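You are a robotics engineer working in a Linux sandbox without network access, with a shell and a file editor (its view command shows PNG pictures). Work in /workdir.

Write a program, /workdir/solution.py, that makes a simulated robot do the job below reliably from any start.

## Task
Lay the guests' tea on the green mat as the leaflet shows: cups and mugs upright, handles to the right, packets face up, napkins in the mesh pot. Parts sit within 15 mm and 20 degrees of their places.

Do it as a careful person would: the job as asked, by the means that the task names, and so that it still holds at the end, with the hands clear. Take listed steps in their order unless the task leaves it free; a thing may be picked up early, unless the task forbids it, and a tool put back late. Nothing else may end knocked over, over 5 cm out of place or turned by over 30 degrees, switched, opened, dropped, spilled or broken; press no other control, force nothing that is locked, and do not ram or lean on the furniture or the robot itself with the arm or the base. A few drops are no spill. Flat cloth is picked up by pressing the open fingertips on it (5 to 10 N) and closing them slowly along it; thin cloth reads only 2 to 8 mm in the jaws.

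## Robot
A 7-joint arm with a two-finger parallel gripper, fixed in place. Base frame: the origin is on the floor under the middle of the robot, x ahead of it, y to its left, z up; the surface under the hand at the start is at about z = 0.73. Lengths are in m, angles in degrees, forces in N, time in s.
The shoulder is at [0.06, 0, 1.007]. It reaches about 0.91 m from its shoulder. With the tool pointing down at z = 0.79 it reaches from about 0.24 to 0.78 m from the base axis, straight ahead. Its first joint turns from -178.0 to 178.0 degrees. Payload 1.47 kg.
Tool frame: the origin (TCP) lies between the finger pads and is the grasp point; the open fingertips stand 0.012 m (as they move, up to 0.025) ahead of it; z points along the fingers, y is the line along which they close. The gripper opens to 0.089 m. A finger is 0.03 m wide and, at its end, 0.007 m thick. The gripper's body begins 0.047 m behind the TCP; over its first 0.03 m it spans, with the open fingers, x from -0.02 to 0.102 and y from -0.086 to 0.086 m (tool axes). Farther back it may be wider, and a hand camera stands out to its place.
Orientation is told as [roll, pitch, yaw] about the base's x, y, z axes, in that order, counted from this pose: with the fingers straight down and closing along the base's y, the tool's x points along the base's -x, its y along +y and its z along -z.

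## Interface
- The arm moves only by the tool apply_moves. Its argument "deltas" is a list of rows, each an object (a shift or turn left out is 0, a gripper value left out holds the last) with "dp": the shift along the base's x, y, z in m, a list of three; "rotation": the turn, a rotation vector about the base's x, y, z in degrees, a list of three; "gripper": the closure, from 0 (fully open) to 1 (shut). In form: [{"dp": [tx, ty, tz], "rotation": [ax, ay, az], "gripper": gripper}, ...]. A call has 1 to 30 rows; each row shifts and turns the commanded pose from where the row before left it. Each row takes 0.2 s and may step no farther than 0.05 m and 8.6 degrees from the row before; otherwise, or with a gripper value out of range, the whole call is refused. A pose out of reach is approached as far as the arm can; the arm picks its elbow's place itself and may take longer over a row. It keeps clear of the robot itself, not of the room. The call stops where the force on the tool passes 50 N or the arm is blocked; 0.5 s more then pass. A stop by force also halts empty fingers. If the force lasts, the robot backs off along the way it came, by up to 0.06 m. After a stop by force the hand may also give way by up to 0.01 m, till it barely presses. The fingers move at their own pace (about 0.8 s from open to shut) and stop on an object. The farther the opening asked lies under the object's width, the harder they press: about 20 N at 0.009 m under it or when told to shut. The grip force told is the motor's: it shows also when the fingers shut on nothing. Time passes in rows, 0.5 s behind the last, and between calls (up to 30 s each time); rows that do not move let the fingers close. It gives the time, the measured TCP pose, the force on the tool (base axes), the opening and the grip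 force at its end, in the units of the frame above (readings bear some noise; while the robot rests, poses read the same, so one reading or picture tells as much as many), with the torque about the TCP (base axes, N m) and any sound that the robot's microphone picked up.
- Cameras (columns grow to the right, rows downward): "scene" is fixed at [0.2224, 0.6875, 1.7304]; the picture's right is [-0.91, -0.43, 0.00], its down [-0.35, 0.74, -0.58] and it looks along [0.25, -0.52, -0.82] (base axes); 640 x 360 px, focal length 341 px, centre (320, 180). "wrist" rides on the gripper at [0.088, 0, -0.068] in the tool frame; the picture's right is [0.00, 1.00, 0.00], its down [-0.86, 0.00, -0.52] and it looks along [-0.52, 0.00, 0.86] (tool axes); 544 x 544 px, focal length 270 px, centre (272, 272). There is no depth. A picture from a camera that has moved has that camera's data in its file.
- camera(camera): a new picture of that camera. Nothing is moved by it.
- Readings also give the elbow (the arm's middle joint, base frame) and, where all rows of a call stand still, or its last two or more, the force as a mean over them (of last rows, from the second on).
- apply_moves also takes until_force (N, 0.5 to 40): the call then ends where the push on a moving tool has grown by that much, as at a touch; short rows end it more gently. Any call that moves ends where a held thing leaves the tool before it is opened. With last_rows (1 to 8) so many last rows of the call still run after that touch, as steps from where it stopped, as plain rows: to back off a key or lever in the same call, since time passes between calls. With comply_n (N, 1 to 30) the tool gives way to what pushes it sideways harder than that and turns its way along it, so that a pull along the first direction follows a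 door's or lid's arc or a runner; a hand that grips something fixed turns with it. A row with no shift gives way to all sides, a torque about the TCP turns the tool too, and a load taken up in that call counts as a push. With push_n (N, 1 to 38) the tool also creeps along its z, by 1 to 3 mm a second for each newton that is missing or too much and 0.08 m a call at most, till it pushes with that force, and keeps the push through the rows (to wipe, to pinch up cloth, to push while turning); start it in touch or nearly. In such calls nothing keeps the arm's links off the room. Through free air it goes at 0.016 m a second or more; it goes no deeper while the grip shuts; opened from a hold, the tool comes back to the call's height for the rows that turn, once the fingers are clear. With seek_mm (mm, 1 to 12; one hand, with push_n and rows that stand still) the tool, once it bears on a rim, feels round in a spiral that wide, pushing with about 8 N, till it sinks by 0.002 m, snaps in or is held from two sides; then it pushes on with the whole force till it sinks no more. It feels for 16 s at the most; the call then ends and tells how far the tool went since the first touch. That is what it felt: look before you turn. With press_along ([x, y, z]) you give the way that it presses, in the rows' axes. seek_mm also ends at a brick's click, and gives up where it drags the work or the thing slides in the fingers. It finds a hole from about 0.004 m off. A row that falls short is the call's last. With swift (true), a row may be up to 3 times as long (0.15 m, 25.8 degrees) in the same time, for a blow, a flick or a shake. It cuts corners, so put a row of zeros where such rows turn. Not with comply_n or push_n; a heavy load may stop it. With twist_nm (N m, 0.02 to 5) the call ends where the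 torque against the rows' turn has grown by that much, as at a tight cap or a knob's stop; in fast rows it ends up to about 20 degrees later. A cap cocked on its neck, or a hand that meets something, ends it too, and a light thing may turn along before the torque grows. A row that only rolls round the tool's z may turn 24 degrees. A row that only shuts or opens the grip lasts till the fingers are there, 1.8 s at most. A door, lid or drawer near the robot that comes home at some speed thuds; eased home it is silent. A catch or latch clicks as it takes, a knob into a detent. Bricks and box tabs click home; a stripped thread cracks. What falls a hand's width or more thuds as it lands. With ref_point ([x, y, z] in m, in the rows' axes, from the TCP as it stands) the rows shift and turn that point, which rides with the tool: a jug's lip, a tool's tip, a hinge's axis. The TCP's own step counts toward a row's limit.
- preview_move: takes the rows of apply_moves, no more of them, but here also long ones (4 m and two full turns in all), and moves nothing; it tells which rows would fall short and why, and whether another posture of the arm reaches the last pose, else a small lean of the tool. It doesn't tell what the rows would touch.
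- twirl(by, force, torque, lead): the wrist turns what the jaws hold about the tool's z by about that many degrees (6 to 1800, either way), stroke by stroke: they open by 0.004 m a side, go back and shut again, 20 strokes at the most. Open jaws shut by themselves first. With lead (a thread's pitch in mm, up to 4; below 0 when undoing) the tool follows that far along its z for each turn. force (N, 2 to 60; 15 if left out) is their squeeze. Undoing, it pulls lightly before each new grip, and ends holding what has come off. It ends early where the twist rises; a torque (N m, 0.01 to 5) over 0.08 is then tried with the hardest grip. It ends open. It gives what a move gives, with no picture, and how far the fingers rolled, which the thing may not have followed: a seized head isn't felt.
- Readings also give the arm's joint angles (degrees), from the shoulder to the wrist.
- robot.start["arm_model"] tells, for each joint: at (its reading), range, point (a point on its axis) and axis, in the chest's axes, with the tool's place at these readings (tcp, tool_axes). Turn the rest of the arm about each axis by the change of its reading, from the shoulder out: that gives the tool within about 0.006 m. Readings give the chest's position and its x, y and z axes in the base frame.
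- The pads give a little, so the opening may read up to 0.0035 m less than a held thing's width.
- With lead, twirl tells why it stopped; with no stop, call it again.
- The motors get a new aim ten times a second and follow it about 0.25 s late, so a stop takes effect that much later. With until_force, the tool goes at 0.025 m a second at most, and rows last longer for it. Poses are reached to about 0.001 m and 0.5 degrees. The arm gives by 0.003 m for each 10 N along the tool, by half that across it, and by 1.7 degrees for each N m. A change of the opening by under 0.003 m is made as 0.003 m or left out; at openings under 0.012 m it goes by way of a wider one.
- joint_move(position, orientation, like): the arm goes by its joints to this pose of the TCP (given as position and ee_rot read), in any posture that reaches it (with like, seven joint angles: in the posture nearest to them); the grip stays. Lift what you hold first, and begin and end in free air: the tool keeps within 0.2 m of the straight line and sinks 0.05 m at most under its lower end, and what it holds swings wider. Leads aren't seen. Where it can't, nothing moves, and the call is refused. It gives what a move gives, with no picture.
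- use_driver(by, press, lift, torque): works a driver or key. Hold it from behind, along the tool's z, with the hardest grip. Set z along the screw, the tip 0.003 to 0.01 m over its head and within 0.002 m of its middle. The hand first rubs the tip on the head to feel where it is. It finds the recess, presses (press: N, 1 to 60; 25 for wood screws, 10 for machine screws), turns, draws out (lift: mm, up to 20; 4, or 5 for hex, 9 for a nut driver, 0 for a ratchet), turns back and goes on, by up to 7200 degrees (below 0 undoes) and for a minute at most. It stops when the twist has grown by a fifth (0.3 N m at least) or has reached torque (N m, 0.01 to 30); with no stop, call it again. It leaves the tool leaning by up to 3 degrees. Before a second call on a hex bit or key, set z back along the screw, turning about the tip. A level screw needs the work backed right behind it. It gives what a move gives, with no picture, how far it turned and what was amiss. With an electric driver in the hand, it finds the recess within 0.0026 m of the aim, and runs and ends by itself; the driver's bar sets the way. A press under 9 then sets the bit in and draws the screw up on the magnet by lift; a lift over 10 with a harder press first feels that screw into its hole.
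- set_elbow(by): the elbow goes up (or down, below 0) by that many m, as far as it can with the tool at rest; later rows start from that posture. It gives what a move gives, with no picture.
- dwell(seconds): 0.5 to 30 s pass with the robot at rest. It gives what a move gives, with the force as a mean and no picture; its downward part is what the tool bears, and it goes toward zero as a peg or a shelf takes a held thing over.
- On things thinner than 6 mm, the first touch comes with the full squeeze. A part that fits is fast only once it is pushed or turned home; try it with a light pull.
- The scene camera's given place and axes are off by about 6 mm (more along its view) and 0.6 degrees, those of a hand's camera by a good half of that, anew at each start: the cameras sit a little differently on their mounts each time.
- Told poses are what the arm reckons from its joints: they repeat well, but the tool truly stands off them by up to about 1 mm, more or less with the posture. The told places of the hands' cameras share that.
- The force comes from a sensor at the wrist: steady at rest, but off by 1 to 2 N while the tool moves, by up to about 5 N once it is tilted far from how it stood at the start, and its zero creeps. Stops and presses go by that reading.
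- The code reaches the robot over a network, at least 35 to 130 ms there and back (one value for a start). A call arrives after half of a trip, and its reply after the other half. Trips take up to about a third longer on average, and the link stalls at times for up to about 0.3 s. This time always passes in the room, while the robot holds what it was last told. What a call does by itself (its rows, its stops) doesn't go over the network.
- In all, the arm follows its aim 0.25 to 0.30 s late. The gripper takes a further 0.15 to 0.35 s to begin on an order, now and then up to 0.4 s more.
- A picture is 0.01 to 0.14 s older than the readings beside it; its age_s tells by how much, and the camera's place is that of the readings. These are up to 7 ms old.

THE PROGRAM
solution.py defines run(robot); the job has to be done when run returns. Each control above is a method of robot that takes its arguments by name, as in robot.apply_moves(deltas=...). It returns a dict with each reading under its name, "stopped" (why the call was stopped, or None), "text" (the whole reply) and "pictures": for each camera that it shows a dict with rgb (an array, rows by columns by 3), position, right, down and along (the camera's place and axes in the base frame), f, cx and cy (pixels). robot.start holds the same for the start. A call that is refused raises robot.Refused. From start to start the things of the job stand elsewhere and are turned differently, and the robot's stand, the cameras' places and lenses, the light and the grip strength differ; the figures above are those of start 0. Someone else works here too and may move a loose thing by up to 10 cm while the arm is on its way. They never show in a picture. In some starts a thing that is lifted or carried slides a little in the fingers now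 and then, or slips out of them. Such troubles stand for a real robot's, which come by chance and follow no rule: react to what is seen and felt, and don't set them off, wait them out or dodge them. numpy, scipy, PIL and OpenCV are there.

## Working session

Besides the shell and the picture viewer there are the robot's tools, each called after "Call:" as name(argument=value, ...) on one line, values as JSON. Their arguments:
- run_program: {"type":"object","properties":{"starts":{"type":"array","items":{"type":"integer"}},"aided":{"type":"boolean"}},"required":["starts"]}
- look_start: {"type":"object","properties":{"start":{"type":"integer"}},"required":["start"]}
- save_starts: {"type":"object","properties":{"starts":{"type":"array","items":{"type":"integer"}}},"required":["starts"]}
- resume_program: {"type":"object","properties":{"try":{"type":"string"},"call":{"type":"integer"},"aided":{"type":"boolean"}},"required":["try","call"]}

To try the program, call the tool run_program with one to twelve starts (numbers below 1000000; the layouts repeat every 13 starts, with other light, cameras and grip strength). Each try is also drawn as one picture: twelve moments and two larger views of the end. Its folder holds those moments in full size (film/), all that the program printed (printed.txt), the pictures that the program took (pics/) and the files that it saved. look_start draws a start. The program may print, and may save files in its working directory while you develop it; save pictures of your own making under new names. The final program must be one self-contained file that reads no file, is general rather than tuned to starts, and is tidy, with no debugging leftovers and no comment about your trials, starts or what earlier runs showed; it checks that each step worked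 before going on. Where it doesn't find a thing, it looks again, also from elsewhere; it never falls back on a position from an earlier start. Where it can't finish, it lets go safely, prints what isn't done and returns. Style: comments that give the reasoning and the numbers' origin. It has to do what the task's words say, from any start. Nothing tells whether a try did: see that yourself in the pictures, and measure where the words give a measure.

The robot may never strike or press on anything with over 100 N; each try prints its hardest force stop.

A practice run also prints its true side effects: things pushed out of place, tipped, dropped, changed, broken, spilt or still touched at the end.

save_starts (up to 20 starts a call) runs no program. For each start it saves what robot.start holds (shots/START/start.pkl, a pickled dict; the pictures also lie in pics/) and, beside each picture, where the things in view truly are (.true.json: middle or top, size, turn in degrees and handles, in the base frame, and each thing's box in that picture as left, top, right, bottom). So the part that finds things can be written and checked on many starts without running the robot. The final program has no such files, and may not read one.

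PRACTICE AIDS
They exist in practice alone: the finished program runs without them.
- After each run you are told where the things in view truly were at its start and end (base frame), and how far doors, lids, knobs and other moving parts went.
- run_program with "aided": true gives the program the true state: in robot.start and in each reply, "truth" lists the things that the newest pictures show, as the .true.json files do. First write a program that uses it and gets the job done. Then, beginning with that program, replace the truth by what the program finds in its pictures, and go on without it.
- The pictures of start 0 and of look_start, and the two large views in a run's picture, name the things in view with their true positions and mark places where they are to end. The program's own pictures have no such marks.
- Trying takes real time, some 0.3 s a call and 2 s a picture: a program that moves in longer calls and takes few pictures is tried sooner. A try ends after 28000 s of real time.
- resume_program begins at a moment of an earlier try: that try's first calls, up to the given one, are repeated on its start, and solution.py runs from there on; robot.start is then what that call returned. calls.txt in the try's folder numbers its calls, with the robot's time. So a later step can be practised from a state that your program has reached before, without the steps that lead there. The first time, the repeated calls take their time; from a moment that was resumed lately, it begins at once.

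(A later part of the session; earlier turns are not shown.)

View /workdir/view/ends.png

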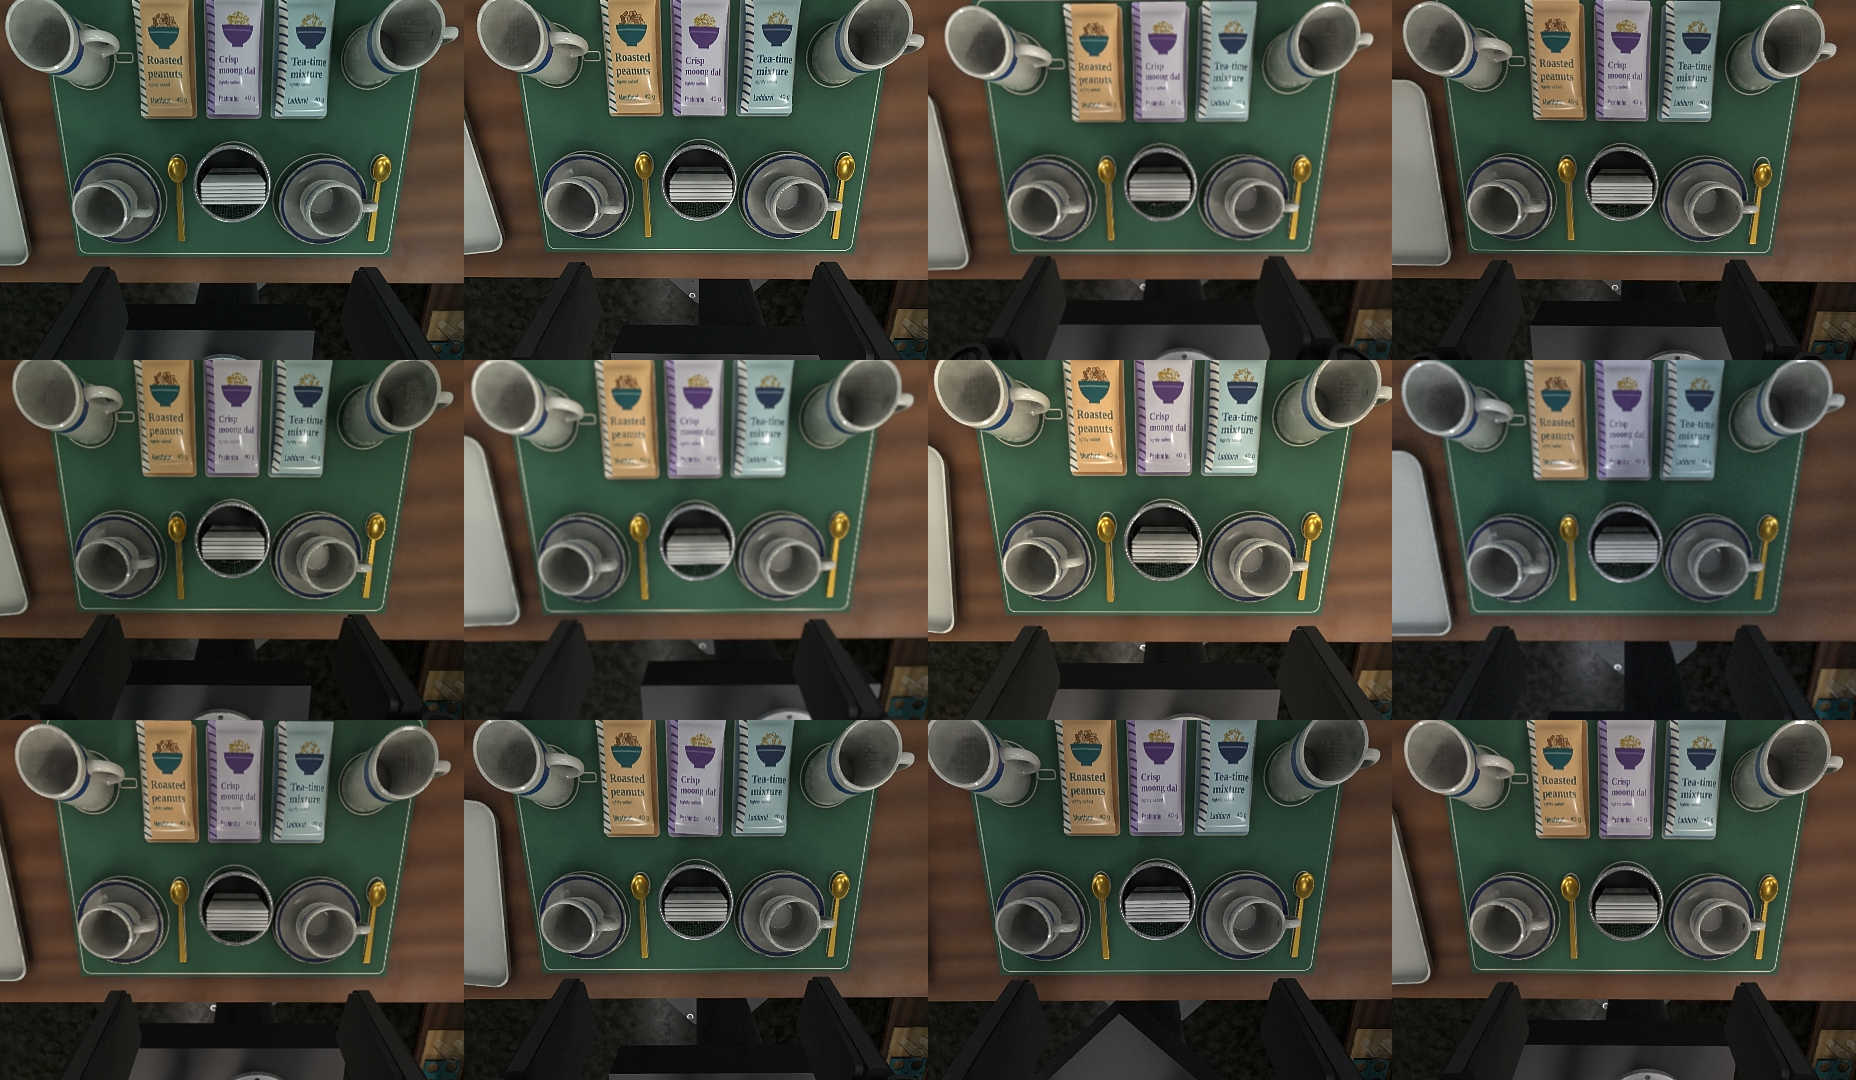

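Call:
run_program(starts=[141,142,143,144,145,146,147,148,149,150,151,152], aided=false)

```text
start 141: the program ran to its end; ended at 1720 s after 859 calls; force stops 0; side effects: none; picture: runs/039_start141/film.png
truly, at the start (base frame, m): banded saucer middle [0.309, -0.305, 0.741], turned 39.0 degrees; banded cup middle [0.321, 0.318, 0.762], turned -177.0 degrees; banded mug middle [0.428, 0.312, 0.77], turned -177.0 degrees; brass spoon middle [0.561, 0.414, 0.743], turned 73.0 degrees; banded saucer middle [0.34, -0.463, 0.74], turned 171.0 degrees; banded cup middle [0.316, 0.226, 0.762], turned 174.0 degrees; banded mug middle [0.423, 0.22, 0.77], turned 174.0 degrees; brass spoon middle [0.743, 0.285, 0.733], turned -125.0 degrees; orange snack packet middle [0.48, -0.406, 0.741], turned -93.0 degrees; purple snack packet middle [0.497, -0.503, 0.741], turned -98.0 degrees; blue snack packet middle [0.504, -0.323, 0.741], turned -89.0 degrees; small mesh pot middle [0.559, 0.225, 0.774], turned 179.0 degrees; napkin bundle middle [0.623, -0.404, 0.739], turned 15.0 degrees; green tea mat middle [0.427, -0.065, 0.732], turned -90.0 degrees
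truly, at the end (base frame, m): banded saucer middle [0.351, 0.076, 0.744], turned 99.0 degrees; banded cup middle [0.352, 0.065, 0.766], turned -88.0 degrees; banded mug middle [0.511, 0.089, 0.77], turned -91.0 degrees; brass spoon middle [0.351, 0.003, 0.737], turned 0.0 degrees; banded saucer middle [0.353, -0.171, 0.744], turned 6.0 degrees; banded cup middle [0.353, -0.181, 0.766], turned -90.0 degrees; banded mug middle [0.513, -0.229, 0.77], turned -91.0 degrees; brass spoon middle [0.352, -0.243, 0.737], turned 0.0 degrees; orange snack packet middle [0.509, 0.011, 0.745], turned -90.0 degrees; purple snack packet middle [0.507, -0.381, 0.741], turned -94.0 degrees; blue snack packet middle [0.504, -0.319, 0.741], turned -92.0 degrees; small mesh pot middle [0.382, -0.065, 0.778], turned 180.0 degrees; napkin bundle middle [0.382, -0.064, 0.796], turned -90.0 degrees; green tea mat middle [0.427, -0.065, 0.732], turned -90.0 degrees; tea setting leaflet middle [0.731, -0.063, 0.863], turned -95.0 degrees; cup tray middle [0.376, 0.269, 0.738], turned -93.0 degrees
truly, parts that move: yellow mailer right inner wall turns from 90 (shut) to 0 (open) degrees: 0 at the start, 0 to 0 on the way, 0 at the end; yellow mailer right front ear turns from 90 (shut) to 0 (open) degrees: -0 at the start, -0 to -0 on the way, -0 at the end; yellow mailer right wall top turns from 90 (shut) to 0 (open) degrees: 0 at the start, 0 to 0 on the way, 0 at the end
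Not done: the purple packet: no grip on it can be reached
Not done: the blue packet: no grip on it can be reached

start 142: the program ran to its end; ended at 1265 s after 649 calls; force stops 0; side effects: none; picture: runs/039_start142/film.png
truly, at the start (base frame, m): banded saucer middle [0.321, -0.28, 0.74], turned 16.0 degrees; banded cup middle [0.321, 0.397, 0.762], turned -174.0 degrees; banded mug middle [0.428, 0.397, 0.77], turned -174.0 degrees; brass spoon middle [0.704, 0.266, 0.733], turned 161.0 degrees; banded saucer middle [0.309, -0.438, 0.74], turned 101.0 degrees; banded cup middle [0.321, 0.304, 0.762], turned 177.0 degrees; banded mug middle [0.429, 0.305, 0.77], turned 177.0 degrees; brass spoon middle [0.535, 0.129, 0.737], turned -173.0 degrees; orange snack packet middle [0.494, -0.365, 0.741], turned -90.0 degrees; purple snack packet middle [0.482, -0.456, 0.741], turned 102.0 degrees; blue snack packet middle [0.49, -0.257, 0.741], turned -102.0 degrees; small mesh pot middle [0.563, 0.267, 0.774], turned -179.0 degrees; napkin bundle middle [0.624, -0.354, 0.739], turned 9.0 degrees; cup tray middle [0.379, 0.351, 0.738], turned -90.0 degrees; spoon rest middle [0.561, 0.379, 0.735], turned -90.0 degrees; green tea mat middle [0.427, -0.015, 0.732], turned -90.0 degrees
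truly, at the end (base frame, m): banded saucer middle [0.352, 0.126, 0.744], turned -16.0 degrees; banded cup middle [0.353, 0.116, 0.766], turned -84.0 degrees; banded mug middle [0.511, 0.138, 0.77], turned -89.0 degrees; brass spoon middle [0.349, 0.053, 0.737], turned 0.0 degrees; banded saucer middle [0.351, -0.121, 0.744], turned 101.0 degrees; banded cup middle [0.351, -0.132, 0.766], turned -88.0 degrees; banded mug middle [0.513, -0.181, 0.77], turned -88.0 degrees; brass spoon middle [0.35, -0.193, 0.737], turned 0.0 degrees; orange snack packet middle [0.509, 0.06, 0.745], turned -90.0 degrees; purple snack packet middle [0.509, -0.015, 0.745], turned -90.0 degrees; blue snack packet middle [0.509, -0.09, 0.745], turned -90.0 degrees; small mesh pot middle [0.383, -0.016, 0.778], turned -179.0 degrees; napkin bundle middle [0.38, -0.017, 0.796], turned 90.0 degrees; green tea mat middle [0.427, -0.015, 0.732], turned -90.0 degrees; tea setting leaflet middle [0.743, -0.027, 0.863], turned -96.0 degrees; cup tray middle [0.379, 0.351, 0.738], turned -90.0 degrees
truly, parts that move: yellow mailer right inner wall turns from 90 (shut) to 0 (open) degrees: 0 at the start, 0 to 0 on the way, 0 at the end; yellow mailer right front ear turns from 90 (shut) to 0 (open) degrees: -0 at the start, -0 to -0 on the way, -0 at the end

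start 143: the program ran to its end; ended at 1232 s after 660 calls; force stops 0; side effects: none; picture: runs/039_start143/film.png
truly, at the start (base frame, m): banded saucer middle [0.387, -0.179, 0.74], turned -131.0 degrees; banded cup middle [0.37, 0.491, 0.762], turned -168.0 degrees; banded mug middle [0.476, 0.503, 0.77], turned -168.0 degrees; brass spoon middle [0.465, 0.272, 0.737], turned 135.0 degrees; banded saucer middle [0.386, -0.351, 0.74], turned -64.0 degrees; banded cup middle [0.38, 0.399, 0.762], turned -177.0 degrees; banded mug middle [0.487, 0.411, 0.77], turned -177.0 degrees; brass spoon middle [0.66, 0.597, 0.733], turned 6.0 degrees; orange snack packet middle [0.544, -0.282, 0.741], turned -96.0 degrees; purple snack packet middle [0.594, -0.363, 0.741], turned 91.0 degrees; blue snack packet middle [0.558, -0.186, 0.741], turned -82.0 degrees; small mesh pot middle [0.747, 0.397, 0.774], turned 27.0 degrees; napkin bundle middle [0.753, -0.231, 0.739], turned 0.0 degrees; cup tray middle [0.433, 0.452, 0.738], turned -84.0 degrees; spoon rest middle [0.611, 0.479, 0.735], turned -90.0 degrees; green tea mat middle [0.477, 0.085, 0.732], turned -90.0 degrees
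truly, at the end (base frame, m): banded saucer middle [0.403, 0.224, 0.744], turned -71.0 degrees; banded cup middle [0.403, 0.214, 0.766], turned -92.0 degrees; banded mug middle [0.562, 0.236, 0.77], turned -86.0 degrees; brass spoon middle [0.4, -0.093, 0.737], turned 0.0 degrees; banded saucer middle [0.401, -0.022, 0.744], turned -19.0 degrees; banded cup middle [0.402, -0.033, 0.766], turned -87.0 degrees; banded mug middle [0.562, -0.082, 0.77], turned -90.0 degrees; brass spoon middle [0.399, 0.152, 0.737], turned 0.0 degrees; orange snack packet middle [0.559, 0.16, 0.745], turned -90.0 degrees; purple snack packet middle [0.559, 0.085, 0.745], turned -90.0 degrees; blue snack packet middle [0.559, 0.01, 0.745], turned -90.0 degrees; small mesh pot middle [0.432, 0.084, 0.778], turned -18.0 degrees; napkin bundle middle [0.431, 0.083, 0.796], turned 91.0 degrees; green tea mat middle [0.477, 0.085, 0.732], turned -90.0 degrees; tea setting leaflet middle [0.77, 0.083, 0.863], turned -95.0 degrees; cup tray middle [0.433, 0.452, 0.738], turned -84.0 degrees
truly, parts that move: yellow mailer right inner wall turns from 90 (shut) to 0 (open) degrees: 0 at the start, 0 to 0 on the way, 0 at the end

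start 144: the program ran to its end; ended at 1351 s after 677 calls; force stops 0; side effects: none; picture: runs/039_start144/film.png
truly, at the start (base frame, m): banded saucer middle [0.327, -0.25, 0.74], turned 180.0 degrees; banded cup middle [0.308, 0.443, 0.762], turned -172.0 degrees; banded mug middle [0.415, 0.446, 0.77], turned -172.0 degrees; brass spoon middle [0.784, 0.28, 0.733], turned 166.0 degrees; banded saucer middle [0.32, -0.4, 0.74], turned 152.0 degrees; banded cup middle [0.311, 0.351, 0.762], turned 179.0 degrees; banded mug middle [0.418, 0.354, 0.77], turned 179.0 degrees; brass spoon middle [0.39, 0.183, 0.737], turned 85.0 degrees; orange snack packet middle [0.492, -0.308, 0.741], turned -88.0 degrees; purple snack packet middle [0.491, -0.41, 0.741], turned -90.0 degrees; blue snack packet middle [0.504, -0.223, 0.741], turned -89.0 degrees; small mesh pot middle [0.579, 0.309, 0.774], turned 166.0 degrees; napkin bundle middle [0.628, -0.34, 0.739], turned -13.0 degrees
truly, at the end (base frame, m): banded saucer middle [0.347, 0.173, 0.744], turned 91.0 degrees; banded cup middle [0.348, 0.162, 0.766], turned -90.0 degrees; banded mug middle [0.511, 0.188, 0.77], turned -91.0 degrees; brass spoon middle [0.349, 0.103, 0.737], turned 0.0 degrees; banded saucer middle [0.352, -0.072, 0.744], turned -179.0 degrees; banded cup middle [0.352, -0.083, 0.766], turned -90.0 degrees; banded mug middle [0.512, -0.129, 0.77], turned -91.0 degrees; orange snack packet middle [0.509, 0.111, 0.745], turned -90.0 degrees; purple snack packet middle [0.509, 0.035, 0.745], turned -90.0 degrees; blue snack packet middle [0.51, -0.04, 0.745], turned -91.0 degrees; small mesh pot middle [0.579, 0.309, 0.774], turned 166.0 degrees; napkin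 bundle middle [0.628, -0.34, 0.739], turned -13.0 degrees; green tea mat middle [0.427, 0.035, 0.732], turned -90.0 degrees; cup tray middle [0.368, 0.399, 0.738], turned -88.0 degrees; spoon rest middle [0.561, 0.429, 0.735], turned -90.0 degrees; tea setting leaflet middle [0.736, 0.016, 0.863], turned -98.0 degrees
truly, parts that move: yellow mailer right inner wall turns from 90 (shut) to 0 (open) degrees: 0 at the start, 0 to 0 on the way, 0 at the end; yellow mailer right front ear turns from 90 (shut) to 0 (open) degrees: -0 at the start, -0 to -0 on the way, -0 at the end
Not done: the setting was given up, since no view of it can be reached

start 145: the program ran to its end; ended at 1269 s after 665 calls; force stops 0; side effects: none; picture: runs/039_start145/film.png
truly, at the start (base frame, m): banded saucer middle [0.324, -0.21, 0.74], turned 168.0 degrees; banded cup middle [0.316, 0.457, 0.762], turned -174.0 degrees; banded mug middle [0.423, 0.457, 0.77], turned -174.0 degrees; brass spoon middle [0.528, 0.197, 0.737], turned 160.0 degrees; banded saucer middle [0.326, -0.366, 0.74], turned 60.0 degrees; banded cup middle [0.316, 0.365, 0.762], turned 177.0 degrees; banded mug middle [0.423, 0.365, 0.77], turned 177.0 degrees; brass spoon middle [0.729, 0.415, 0.736], turned -177.0 degrees; orange snack packet middle [0.477, -0.267, 0.741], turned -90.0 degrees; purple snack packet middle [0.502, -0.355, 0.741], turned -100.0 degrees; blue snack packet middle [0.504, -0.175, 0.741], turned -87.0 degrees; small mesh pot middle [0.559, 0.371, 0.774], turned 173.0 degrees; napkin bundle middle [0.694, -0.246, 0.739], turned 32.0 degrees
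truly, at the end (base frame, m): banded saucer middle [0.354, 0.227, 0.744], turned 134.0 degrees; banded cup middle [0.353, 0.216, 0.766], turned -94.0 degrees; banded mug middle [0.51, 0.239, 0.77], turned -94.0 degrees; brass spoon middle [0.353, -0.094, 0.737], turned 0.0 degrees; banded saucer middle [0.352, -0.02, 0.744], turned 105.0 degrees; banded cup middle [0.353, -0.03, 0.766], turned -89.0 degrees; banded mug middle [0.512, -0.08, 0.77], turned -91.0 degrees; brass spoon middle [0.35, 0.153, 0.737], turned -1.0 degrees; orange snack packet middle [0.509, 0.16, 0.745], turned -90.0 degrees; purple snack packet middle [0.509, 0.085, 0.745], turned -90.0 degrees; blue snack packet middle [0.51, 0.01, 0.745], turned -89.0 degrees; small mesh pot middle [0.381, 0.085, 0.778], turned 173.0 degrees; napkin bundle middle [0.381, 0.085, 0.796], turned 90.0 degrees; green tea mat middle [0.427, 0.085, 0.732], turned -90.0 degrees; tea setting leaflet middle [0.716, 0.125, 0.863], turned -91.0 degrees; cup tray middle [0.374, 0.411, 0.738], turned -90.0 degrees
truly, parts that move: yellow mailer right inner wall turns from 90 (shut) to 0 (open) degrees: 0 at the start, 0 to 0 on the way, 0 at the end

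start 146: the program ran to its end; ended at 1299 s after 658 calls; force stops 0; side effects: none; picture: runs/039_start146/film.png
truly, at the start (base frame, m): banded saucer middle [0.345, -0.268, 0.74], turned -121.0 degrees; banded cup middle [0.32, 0.4, 0.762], turned -169.0 degrees; banded mug middle [0.427, 0.408, 0.77], turned -169.0 degrees; brass spoon middle [0.666, 0.346, 0.733], turned -115.0 degrees; banded saucer middle [0.314, -0.433, 0.74], turned 41.0 degrees; banded cup middle [0.327, 0.308, 0.762], turned -178.0 degrees; banded mug middle [0.434, 0.317, 0.77], turned -178.0 degrees; brass spoon middle [0.499, 0.116, 0.737], turned -126.0 degrees; orange snack packet middle [0.506, -0.366, 0.741], turned -88.0 degrees; purple snack packet middle [0.483, -0.451, 0.741], turned -84.0 degrees; blue snack packet middle [0.499, -0.289, 0.741], turned -89.0 degrees; small mesh pot middle [0.573, 0.278, 0.774], turned -176.0 degrees; napkin bundle middle [0.662, -0.337, 0.739], turned -26.0 degrees; green tea mat middle [0.427, -0.015, 0.732], turned -90.0 degrees; tea setting leaflet middle [0.702, 0.003, 0.863], turned -90.0 degrees
truly, at the end (base frame, m): banded saucer middle [0.35, 0.124, 0.744], turned -136.0 degrees; banded cup middle [0.35, 0.112, 0.766], turned -86.0 degrees; banded mug middle [0.51, 0.138, 0.77], turned -92.0 degrees; brass spoon middle [0.346, 0.053, 0.737], turned 0.0 degrees; banded saucer middle [0.352, -0.121, 0.744], turned 72.0 degrees; banded cup middle [0.352, -0.133, 0.766], turned -92.0 degrees; banded mug middle [0.512, -0.179, 0.77], turned -91.0 degrees; brass spoon middle [0.35, -0.194, 0.737], turned 0.0 degrees; orange snack packet middle [0.509, 0.06, 0.745], turned -90.0 degrees; purple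 snack packet middle [0.509, -0.015, 0.745], turned -89.0 degrees; blue snack packet middle [0.51, -0.089, 0.745], turned -90.0 degrees; small mesh pot middle [0.382, -0.016, 0.778], turned -176.0 degrees; napkin bundle middle [0.38, -0.016, 0.796], turned -90.0 degrees; green tea mat middle [0.427, -0.015, 0.732], turned -90.0 degrees; tea setting leaflet middle [0.702, 0.003, 0.863], turned -90.0 degrees
truly, parts that move: yellow mailer right inner wall turns from 90 (shut) to 0 (open) degrees: 0 at the start, 0 to 0 on the way, 0 at the end

start 147: the program ran to its end; ended at 1295 s after 678 calls; force stops 0; side effects: none; picture: runs/039_start147/film.png
truly, at the start (base frame, m): banded saucer middle [0.34, -0.147, 0.74], turned 180.0 degrees; banded cup middle [0.317, 0.515, 0.762], turned -172.0 degrees; banded mug middle [0.424, 0.518, 0.77], turned -172.0 degrees; brass spoon middle [0.475, 0.236, 0.737], turned -160.0 degrees; banded saucer middle [0.346, -0.291, 0.74], turned -128.0 degrees; banded cup middle [0.32, 0.423, 0.762], turned 179.0 degrees; banded mug middle [0.427, 0.426, 0.77], turned 179.0 degrees; brass spoon middle [0.397, 0.307, 0.737], turned 178.0 degrees; orange snack packet middle [0.507, -0.209, 0.741], turned -92.0 degrees; purple snack packet middle [0.522, -0.315, 0.741], turned -90.0 degrees; blue snack packet middle [0.504, -0.123, 0.741], turned -89.0 degrees; small mesh pot middle [0.766, 0.422, 0.774], turned 92.0 degrees; napkin bundle middle [0.722, -0.177, 0.739], turned 27.0 degrees; green tea mat middle [0.427, 0.135, 0.732], turned -90.0 degrees
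truly, at the end (base frame, m): banded saucer middle [0.351, 0.274, 0.744], turned 149.0 degrees; banded cup middle [0.35, 0.261, 0.766], turned -88.0 degrees; banded mug middle [0.511, 0.288, 0.77], turned -91.0 degrees; brass spoon middle [0.351, -0.044, 0.737], turned 0.0 degrees; banded saucer middle [0.357, 0.032, 0.744], turned -114.0 degrees; banded cup middle [0.357, 0.021, 0.766], turned -89.0 degrees; banded mug middle [0.512, -0.031, 0.77], turned -89.0 degrees; brass spoon middle [0.346, 0.202, 0.737], turned 0.0 degrees; orange snack packet middle [0.51, 0.21, 0.745], turned -90.0 degrees; purple snack packet middle [0.509, 0.134, 0.745], turned -90.0 degrees; blue snack packet middle [0.51, 0.06, 0.745], turned -89.0 degrees; small mesh pot middle [0.381, 0.134, 0.778], turned 32.0 degrees; napkin bundle middle [0.38, 0.133, 0.796], turned 90.0 degrees; green tea mat middle [0.427, 0.135, 0.732], turned -90.0 degrees; tea setting leaflet middle [0.719, 0.125, 0.863], turned -93.0 degrees; cup tray middle [0.376, 0.471, 0.738], turned -88.0 degrees

start 148: the program ran to its end; ended at 1362 s after 711 calls; force stops 0; side effects: none; picture: runs/039_start148/film.png
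truly, at the start (base frame, m): banded saucer middle [0.328, -0.231, 0.74], turned -111.0 degrees; banded cup middle [0.326, 0.446, 0.762], turned 178.0 degrees; banded mug middle [0.432, 0.431, 0.77], turned 178.0 degrees; brass spoon middle [0.76, 0.398, 0.733], turned -108.0 degrees; banded saucer middle [0.311, -0.386, 0.74], turned -180.0 degrees; banded cup middle [0.313, 0.354, 0.762], turned 169.0 degrees; banded mug middle [0.419, 0.34, 0.77], turned 169.0 degrees; brass spoon middle [0.554, 0.223, 0.737], turned -150.0 degrees; orange snack packet middle [0.485, -0.305, 0.741], turned -86.0 degrees; purple snack packet middle [0.49, -0.407, 0.741], turned -96.0 degrees; blue snack packet middle [0.504, -0.223, 0.741], turned -89.0 degrees; small mesh pot middle [0.573, 0.319, 0.774], turned -178.0 degrees; napkin bundle middle [0.679, -0.321, 0.739], turned -24.0 degrees
truly, at the end (base frame, m): banded saucer middle [0.351, 0.175, 0.744], turned -140.0 degrees; banded cup middle [0.351, 0.163, 0.766], turned -91.0 degrees; banded mug middle [0.51, 0.189, 0.77], turned -92.0 degrees; brass spoon middle [0.35, 0.104, 0.737], turned 1.0 degrees; banded saucer middle [0.353, -0.071, 0.744], turned 179.0 degrees; banded cup middle [0.353, -0.083, 0.766], turned -88.0 degrees; banded mug middle [0.513, -0.129, 0.77], turned -88.0 degrees; brass spoon middle [0.353, -0.143, 0.737], turned 1.0 degrees; orange snack packet middle [0.509, 0.11, 0.745], turned -90.0 degrees; purple snack packet middle [0.509, 0.035, 0.745], turned -90.0 degrees; blue snack packet middle [0.51, -0.04, 0.745], turned -90.0 degrees; small mesh pot middle [0.383, 0.035, 0.778], turned -178.0 degrees; napkin bundle middle [0.382, 0.034, 0.796], turned 90.0 degrees; green tea mat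 middle [0.427, 0.035, 0.732], turned -90.0 degrees; tea setting leaflet middle [0.737, 0.013, 0.863], turned -96.0 degrees; cup tray middle [0.377, 0.392, 0.738], turned -98.0 degrees
truly, parts that move: yellow mailer right inner wall turns from 90 (shut) to 0 (open) degrees: 0 at the start, 0 to 0 on the way, 0 at the end; yellow mailer right front ear turns from 90 (shut) to 0 (open) degrees: -0 at the start, -0 to -0 on the way, -0 at the end

start 149: the program ran to its end; ended at 1592 s after 779 calls; force stops 1, the hardest at 50 N; side effects: none; picture: runs/039_start149/film.png
truly, at the start (base frame, m): banded saucer middle [0.438, -0.217, 0.74], turned -180.0 degrees; banded cup middle [0.404, 0.462, 0.762], turned -174.0 degrees; banded mug middle [0.511, 0.462, 0.77], turned -174.0 degrees; brass spoon middle [0.448, 0.567, 0.733], turned -173.0 degrees; banded saucer middle [0.445, -0.36, 0.74], turned 101.0 degrees; banded cup middle [0.404, 0.369, 0.762], turned 177.0 degrees; banded mug middle [0.512, 0.37, 0.77], turned 177.0 degrees; brass spoon middle [0.862, 0.335, 0.733], turned -124.0 degrees; orange snack packet middle [0.61, -0.261, 0.741], turned -80.0 degrees; purple snack packet middle [0.589, -0.362, 0.741], turned -85.0 degrees; blue snack packet middle [0.599, -0.173, 0.741], turned -89.0 degrees; small mesh pot middle [0.69, 0.375, 0.774], turned -171.0 degrees; napkin bundle middle [0.767, -0.249, 0.739], turned 11.0 degrees; cup tray middle [0.462, 0.416, 0.738], turned -90.0 degrees
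truly, at the end (base frame, m): banded saucer middle [0.452, 0.226, 0.744], turned -121.0 degrees; banded cup middle [0.452, 0.214, 0.766], turned -92.0 degrees; banded mug middle [0.612, 0.238, 0.77], turned -92.0 degrees; brass spoon middle [0.452, 0.153, 0.737], turned 0.0 degrees; banded saucer middle [0.451, -0.018, 0.744], turned 129.0 degrees; banded cup middle [0.451, -0.029, 0.766], turned -92.0 degrees; banded mug middle [0.612, -0.08, 0.77], turned -90.0 degrees; brass spoon middle [0.449, -0.093, 0.737], turned 1.0 degrees; orange snack packet middle [0.613, 0.158, 0.745], turned -92.0 degrees; purple snack packet middle [0.609, 0.085, 0.745], turned -90.0 degrees; blue snack packet middle [0.609, 0.01, 0.745], turned -90.0 degrees; small mesh pot middle [0.482, 0.085, 0.778], turned -171.0 degrees; napkin bundle middle [0.482, 0.083, 0.796], turned 90.0 degrees; green tea mat middle [0.527, 0.085, 0.732], turned -90.0 degrees; tea setting leaflet middle [0.807, 0.044, 0.863], turned -89.0 degrees; cup tray middle [0.462, 0.416, 0.738], turned -89.0 degrees
truly, parts that move: yellow mailer right inner wall turns from 90 (shut) to 0 (open) degrees: 0 at the start, 0 to 0 on the way, 0 at the end; yellow mailer right wall top turns from 90 (shut) to 0 (open) degrees: 0 at the start, 0 to 0 on the way, 0 at the end; yellow mailer right front ear turns from 90 (shut) to 0 (open) degrees: -0 at the start, -0 to -0 on the way, -0 at the end

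start 150: the program ran to its end; ended at 1424 s after 718 calls; force stops 0; side effects: none; picture: runs/039_start150/film.png
truly, at the start (base frame, m): banded saucer middle [0.348, -0.269, 0.74], turned 66.0 degrees; banded cup middle [0.328, 0.454, 0.762], turned -174.0 degrees; banded mug middle [0.435, 0.454, 0.77], turned -174.0 degrees; brass spoon middle [0.551, 0.362, 0.744], turned -83.0 degrees; banded saucer middle [0.384, -0.421, 0.74], turned 73.0 degrees; banded cup middle [0.328, 0.362, 0.762], turned 177.0 degrees; banded mug middle [0.435, 0.362, 0.77], turned 177.0 degrees; brass spoon middle [0.597, 0.518, 0.733], turned -39.0 degrees; orange snack packet middle [0.492, -0.308, 0.741], turned -88.0 degrees; purple snack packet middle [0.611, -0.413, 0.741], turned -90.0 degrees; blue snack packet middle [0.51, -0.223, 0.741], turned -88.0 degrees; small mesh pot middle [0.716, 0.32, 0.774], turned -17.0 degrees; napkin bundle middle [0.723, -0.278, 0.739], turned -28.0 degrees; green tea mat middle [0.427, 0.035, 0.732], turned -90.0 degrees; spoon rest middle [0.572, 0.363, 0.735], turned -83.0 degrees; cup tray middle [0.386, 0.409, 0.738], turned -90.0 degrees
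truly, at the end (base frame, m): banded saucer middle [0.353, 0.175, 0.744], turned 110.0 degrees; banded cup middle [0.354, 0.164, 0.766], turned -90.0 degrees; banded mug middle [0.511, 0.188, 0.77], turned -90.0 degrees; brass spoon middle [0.351, -0.143, 0.737], turned 1.0 degrees; banded saucer middle [0.352, -0.068, 0.744], turned 103.0 degrees; banded cup middle [0.352, -0.079, 0.766], turned -90.0 degrees; banded mug middle [0.512, -0.131, 0.77], turned -89.0 degrees; brass spoon middle [0.35, 0.103, 0.737], turned 0.0 degrees; orange snack packet middle [0.509, 0.11, 0.745], turned -90.0 degrees; purple snack packet middle [0.509, 0.035, 0.745], turned -90.0 degrees; blue snack packet middle [0.511, -0.041, 0.745], turned -90.0 degrees; small mesh pot middle [0.381, 0.034, 0.778], turned -47.0 degrees; napkin bundle middle [0.38, 0.034, 0.796], turned -91.0 degrees; green tea mat middle [0.427, 0.035, 0.732], turned -90.0 degrees; tea setting leaflet middle [0.727, 0.026, 0.863], turned -92.0 degrees
truly, parts that move: yellow mailer right inner wall turns from 90 (shut) to 0 (open) degrees: 0 at the start, 0 to 0 on the way, 0 at the end; yellow mailer right front ear turns from 90 (shut) to 0 (open) degrees: -0 at the start, -0 to -0 on the way, -0 at the end

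start 151: the program ran to its end; ended at 1287 s after 664 calls; force stops 0; side effects: none; picture: runs/039_start151/film.png
truly, at the start (base frame, m): banded saucer middle [0.359, -0.165, 0.74], turned 178.0 degrees; banded cup middle [0.377, 0.474, 0.762], turned 180.0 degrees; banded mug middle [0.484, 0.463, 0.77], turned 180.0 degrees; brass spoon middle [0.618, 0.397, 0.744], turned -83.0 degrees; banded saucer middle [0.379, -0.323, 0.74], turned -63.0 degrees; banded cup middle [0.367, 0.383, 0.762], turned 171.0 degrees; banded mug middle [0.474, 0.372, 0.77], turned 171.0 degrees; brass spoon middle [0.68, 0.456, 0.733], turned -82.0 degrees; orange snack packet middle [0.539, -0.261, 0.741], turned -92.0 degrees; purple snack packet middle [0.574, -0.362, 0.741], turned -86.0 degrees; blue snack packet middle [0.541, -0.183, 0.741], turned -89.0 degrees; small mesh pot middle [0.749, 0.396, 0.774], turned 77.0 degrees; napkin bundle middle [0.707, -0.237, 0.739], turned -24.0 degrees; green tea mat middle [0.477, 0.085, 0.732], turned -90.0 degrees
truly, at the end (base frame, m): banded saucer middle [0.4, 0.224, 0.744], turned 133.0 degrees; banded cup middle [0.4, 0.213, 0.766], turned -91.0 degrees; banded mug middle [0.56, 0.238, 0.77], turned -92.0 degrees; brass spoon middle [0.401, -0.095, 0.737], turned 0.0 degrees; banded saucer middle [0.403, -0.023, 0.744], turned -64.0 degrees; banded cup middle [0.403, -0.034, 0.766], turned -88.0 degrees; banded mug middle [0.563, -0.08, 0.77], turned -88.0 degrees; brass spoon middle [0.399, 0.152, 0.737], turned 1.0 degrees; orange snack packet middle [0.557, 0.16, 0.745], turned -90.0 degrees; purple snack packet middle [0.56, 0.085, 0.745], turned -90.0 degrees; blue snack packet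 middle [0.56, 0.01, 0.745], turned -90.0 degrees; small mesh pot middle [0.433, 0.085, 0.778], turned 92.0 degrees; napkin bundle middle [0.433, 0.084, 0.796], turned -90.0 degrees; green tea mat middle [0.477, 0.085, 0.732], turned -90.0 degrees; tea setting leaflet middle [0.781, 0.062, 0.863], turned -94.0 degrees; cup tray middle [0.43, 0.423, 0.738], turned -96.0 degrees
truly, parts that move: yellow mailer right inner wall turns from 90 (shut) to 0 (open) degrees: 0 at the start, 0 to 0 on the way, 0 at the end

start 152: the program ran to its end; ended at 1361 s after 670 calls; force stops 0; side effects: none; picture: runs/039_start152/film.png
truly, at the start (base frame, m): banded saucer middle [0.488, 0.082, 0.74], turned 143.0 degrees; banded cup middle [-0.034, 0.57, 0.762], turned -135.0 degrees; banded mug middle [0.049, 0.637, 0.77], turned -135.0 degrees; brass spoon middle [0.316, 0.773, 0.733], turned -65.0 degrees; banded saucer middle [0.595, -0.027, 0.74], turned -139.0 degrees; banded cup middle [0.023, 0.498, 0.762], turned -144.0 degrees; banded mug middle [0.107, 0.565, 0.77], turned -144.0 degrees; brass spoon middle [0.218, 0.441, 0.737], turned 38.0 degrees; orange snack packet middle [0.654, 0.142, 0.741], turned -41.0 degrees; purple snack packet middle [0.726, 0.077, 0.741], turned -44.0 degrees; blue snack packet middle [0.58, 0.181, 0.741], turned -43.0 degrees; small mesh pot middle [0.255, 0.614, 0.774], turned -139.0 degrees; napkin bundle middle [0.754, 0.225, 0.739], turned 43.0 degrees; green tea mat middle [0.348, 0.327, 0.732], turned -45.0 degrees; cup tray middle [0.04, 0.571, 0.738], turned -51.0 degrees; spoon rest middle [0.164, 0.7, 0.735], turned -45.0 degrees
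truly, at the end (base frame, m): banded saucer middle [0.196, 0.371, 0.744], turned -157.0 degrees; banded cup middle [0.204, 0.363, 0.766], turned -47.0 degrees; banded mug middle [0.298, 0.494, 0.77], turned -46.0 degrees; brass spoon middle [0.248, 0.322, 0.737], turned 45.0 degrees; banded saucer middle [0.371, 0.197, 0.744], turned -125.0 degrees; banded cup middle [0.38, 0.189, 0.766], turned -44.0 degrees; banded mug middle [0.525, 0.271, 0.77], turned -43.0 degrees; brass spoon middle [0.421, 0.147, 0.737], turned 45.0 degrees; orange snack packet middle [0.351, 0.438, 0.745], turned -44.0 degrees; purple snack packet middle [0.406, 0.385, 0.745], turned -45.0 degrees; blue snack packet middle [0.459, 0.333, 0.745], turned -45.0 degrees; small mesh pot middle [0.317, 0.295, 0.778], turned -138.0 degrees; napkin bundle middle [0.315, 0.293, 0.796], turned 135.0 degrees; green tea mat middle [0.348, 0.327, 0.732], turned -45.0 degrees; tea setting leaflet middle [0.552, 0.527, 0.863], turned -42.0 degrees
truly, parts that move: yellow mailer right inner wall turns from 90 (shut) to 0 (open) degrees: 0 at the start, 0 to 0 on the way, 0 at the end
```

View /workdir/runs/039_start141/film.png

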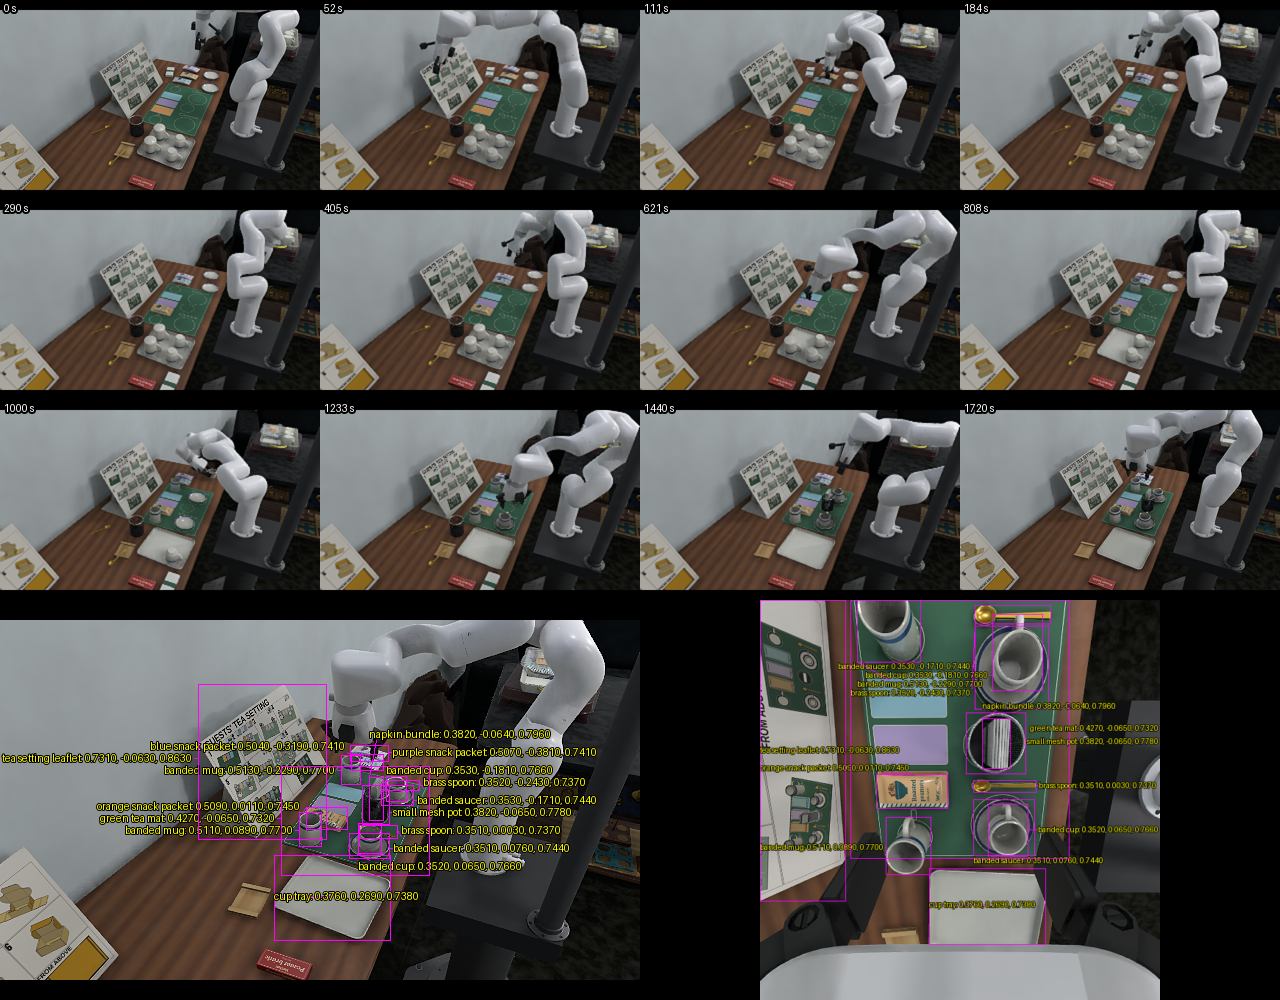

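```bash
cd /workdir && cat dev/ushow.py dev/un.py | head -70; head -c 1500 runs/039_start141/calls.txt; ls runs/039_start141/pics | wc -l
```

```text
"""ushow.py RUN cols scale idx...: pictures of an unaided try"""
import sys; sys.path.insert(0,'/workdir/dev')
from un import *
F=files(sys.argv[1]); cols=int(sys.argv[2]); sc=float(sys.argv[3]); ims=[]
idx=[k for a in sys.argv[4:] for k in (range(*map(int,a.split(':'))) if ':' in a else [int(a)])]
for k in idx:
    p=load(F[k]); im=cv2.resize(p[0]['rgb'],None,fx=sc,fy=sc,interpolation=cv2.INTER_AREA)
    cv2.putText(im,'%d %s %s'%(k%len(F),os.path.basename(F[k]).split('_')[0],p[1][:3,3].round(2)),(3,14),0,.45,(255,255,0),1); ims.append(im)
ims+=[0*ims[0]]*(-len(ims)%cols)
Image.fromarray(np.vstack([np.hstack(ims[i:i+cols]) for i in range(0,len(ims),cols)])).save('/workdir/view/s.png'); print(len(F))
"""Pictures of an unaided try."""
import sys,json,glob,os; sys.path.insert(0,'/workdir')
from core import *
from PIL import Image
def camhand():
    c=np.eye(4); d=unit(np.array([-.86,0,-.52])); a=unit(np.array([-.52,0,.86])); c[:3,:3]=np.column_stack([Y,d,a]); c[:3,3]=CAMERA_PLACE; return c
def load(f):
    p=json.load(open(f)); p['rgb']=np.array(Image.open(f[:-5]+'.png').convert('RGB'))
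    cam=shift(*p['position']); cam[:3,:3]=np.column_stack([p['right'],p['down'],p['along']])
    return p,cam@inverse(camhand()),OPEN,0.0
def files(run): return sorted(glob.glob('/workdir/runs/%s/pics/*_wrist.json'%run),key=lambda f:int(os.path.basename(f).split('_')[0]))
def cal(run):
    F=files(run); P=[load(f) for f in F[1:5]]; h=TABLE+MAT_THICKNESS
    score,mat=find_mat(Shot(*P[0]),h)
    m,mo,q=calibrate([Shot(*p) for p in P],mat)
    return score,mat,m,mo,q,P
if __name__=='__main__':
    for run in sys.argv[1:]:
        score,mat,m,mo,q,P=cal(run)
        print(run,'score %.2f'%score,mat[:3,3].round(3),round(bearing(mat[:,0])),'->',m[:3,3].round(4),round(bearing(m[:,0]),1),'mount',(1000*mo[:3,3]).round(1),Rotation.from_matrix(mo[:3,:3]).as_rotvec(degrees=True).round(2),'q %.2f'%q,'f',P[0][0]['f'])
1 1.0 s apply_moves
2 5.5 s joint_move
3 5.6 s camera
4 8.5 s apply_moves
5 10.7 s apply_moves
6 10.8 s camera
7 13.0 s apply_moves
8 15.2 s apply_moves
9 15.2 s camera
10 18.3 s apply_moves
11 20.3 s apply_moves
12 20.3 s camera
13 22.9 s apply_moves
14 25.9 s apply_moves
15 28.5 s apply_moves
16 29.5 s set_elbow
17 31.9 s apply_moves
18 32.9 s set_elbow
19 33.0 s camera
20 35.6 s apply_moves
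21 36.5 s set_elbow
22 38.9 s apply_moves
23 40.0 s set_elbow
24 42.1 s apply_moves
25 43.0 s set_elbow
26 43.1 s camera
27 45.9 s apply_moves
28 46.8 s set_elbow
29 49.2 s apply_moves
30 49.3 s camera
31 52.3 s apply_moves
32 54.9 s apply_moves
33 55.0 s camera
34 57.5 s apply_moves
35 59.7 s apply_moves
36 59.8 s camera
37 86.6 s apply_moves
38 89.2 s apply_moves
39 90.2 s set_elbow
40 92.8 s apply_moves
41 93.7 s set_elbow
42 96.1 s apply_moves
43 97.1 s set_elbow
44 97.2 s camera
45 99.4 s apply_moves
46 102.0 s apply_moves
47 103.1 s set_elbow
48 105.3 s apply_moves
49 106.3 s set_elbow
50 106.3 s camera
51 109.7 s apply_moves
52 111.5 s apply_moves
53 112.9 s apply_moves
54 116.8 s apply_moves
55 117.7 s set_elbow
56 120.6 s apply_moves
57 121.5 s apply_moves
58 123.8 s apply_moves
59 125.0 s apply_moves
60 126.3 s apply_moves
61 127.5 s apply_moves
62 130.6 s apply_moves
63 130.6 s camera
64 133.9 s apply_moves
65 134.8 s set_elbow
66 137.4 s apply_moves
67 138.3 s set_elbow
68 140.7 s apply_moves
69 141.7 s set_elbow
70 141.7 s camera
71 143.8 s apply_moves
72 146.3 s apply_move226
```

```bash
cd /workdir && python3 dev/ushow.py 039_start141 4 0.6 10:22
```

```text
112
```

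View /workdir/view/s.png

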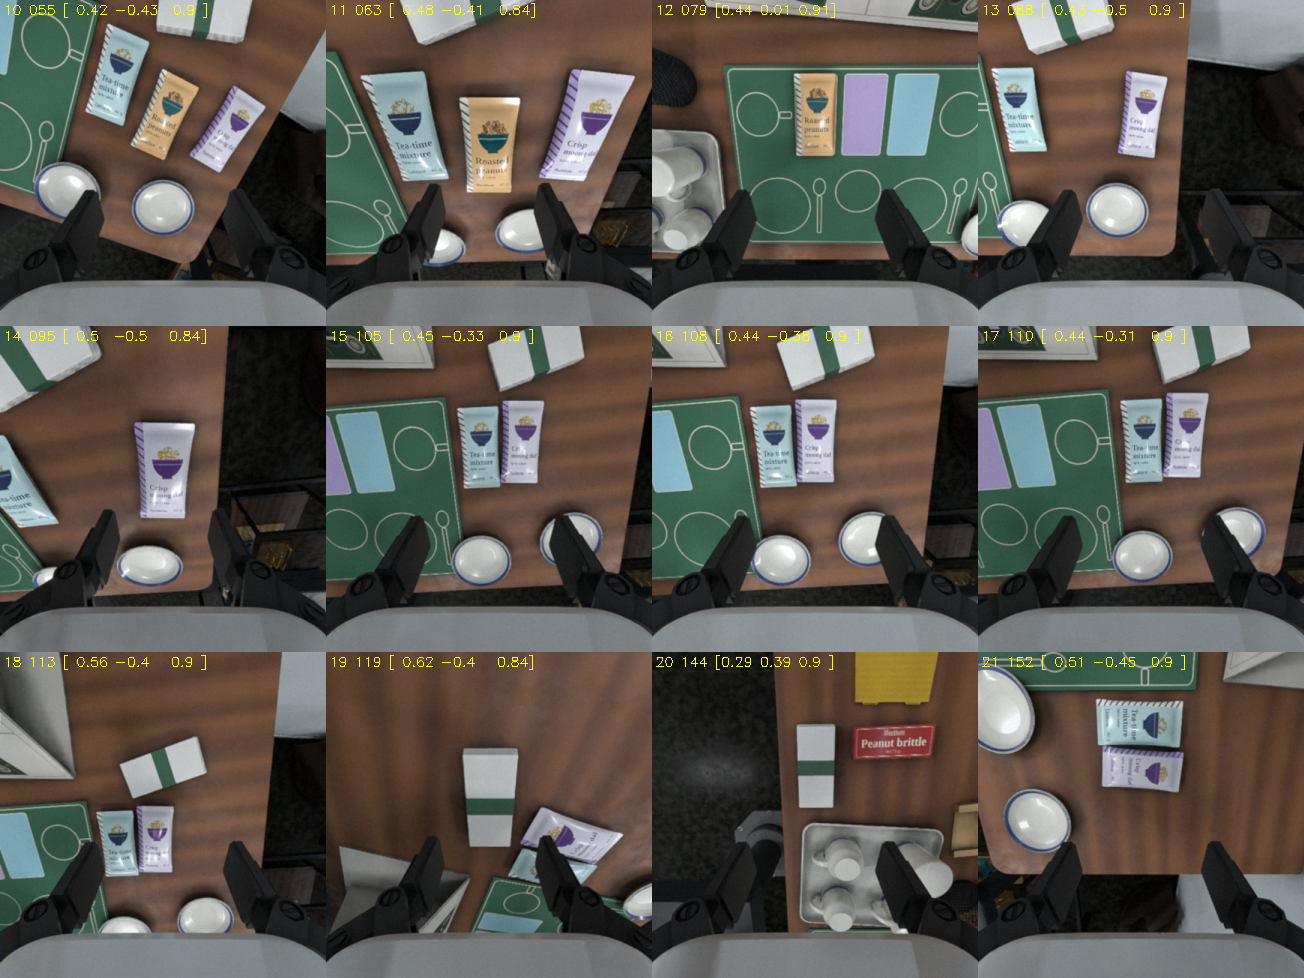

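```bash
cd /workdir; python3 dev/ushow.py 039_start144 4 0.6 -8:0; tail -60 runs/039_start144/calls.txt | tr '\n' ';'
```

```text
72
618 1223.7 s apply_moves;619 1226.3 s apply_moves;620 1227.2 s set_elbow;621 1229.4 s apply_moves;622 1230.5 s set_elbow;623 1230.6 s camera;624 1234.3 s apply_moves;625 1237.1 s apply_moves;626 1238.0 s set_elbow;627 1240.9 s apply_moves;628 1241.9 s set_elbow;629 1242.0 s camera;630 1251.3 s apply_moves;631 1253.6 s apply_moves;632 1254.5 s set_elbow;633 1256.4 s apply_moves;634 1257.3 s set_elbow;635 1257.4 s camera;636 1260.6 s apply_moves;637 1262.9 s apply_moves;638 1269.5 s apply_moves;639 1270.5 s apply_moves;640 1271.8 s apply_moves;641 1272.7 s set_elbow;642 1274.9 s apply_moves;643 1278.3 s apply_moves;644 1279.4 s set_elbow;645 1279.5 s camera;646 1286.5 s apply_moves;647 1289.3 s apply_moves;648 1291.8 s apply_moves;649 1291.8 s camera;650 1295.1 s apply_moves;651 1297.3 s apply_moves;652 1303.9 s apply_moves;653 1305.0 s apply_moves;654 1306.3 s apply_moves;655 1308.4 s apply_moves;656 1311.0 s apply_moves;657 1311.1 s camera;658 1313.7 s apply_moves;659 1317.0 s apply_moves;660 1317.0 s camera;661 1320.2 s apply_moves;662 1323.1 s apply_moves;663 1323.9 s apply_moves;664 1325.4 s apply_moves;665 1329.7 s apply_moves;666 1332.8 s apply_moves;667 1333.8 s set_elbow;668 1336.9 s apply_moves;669 1337.8 s set_elbow;670 1340.8 s apply_moves;671 1341.8 s set_elbow;672 1343.0 s apply_moves;673 1345.2 s apply_moves;674 1346.5 s apply_moves;675 1347.9 s apply_moves;676 1348.8 s set_elbow;677 1350.7 s apply_moves;
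```

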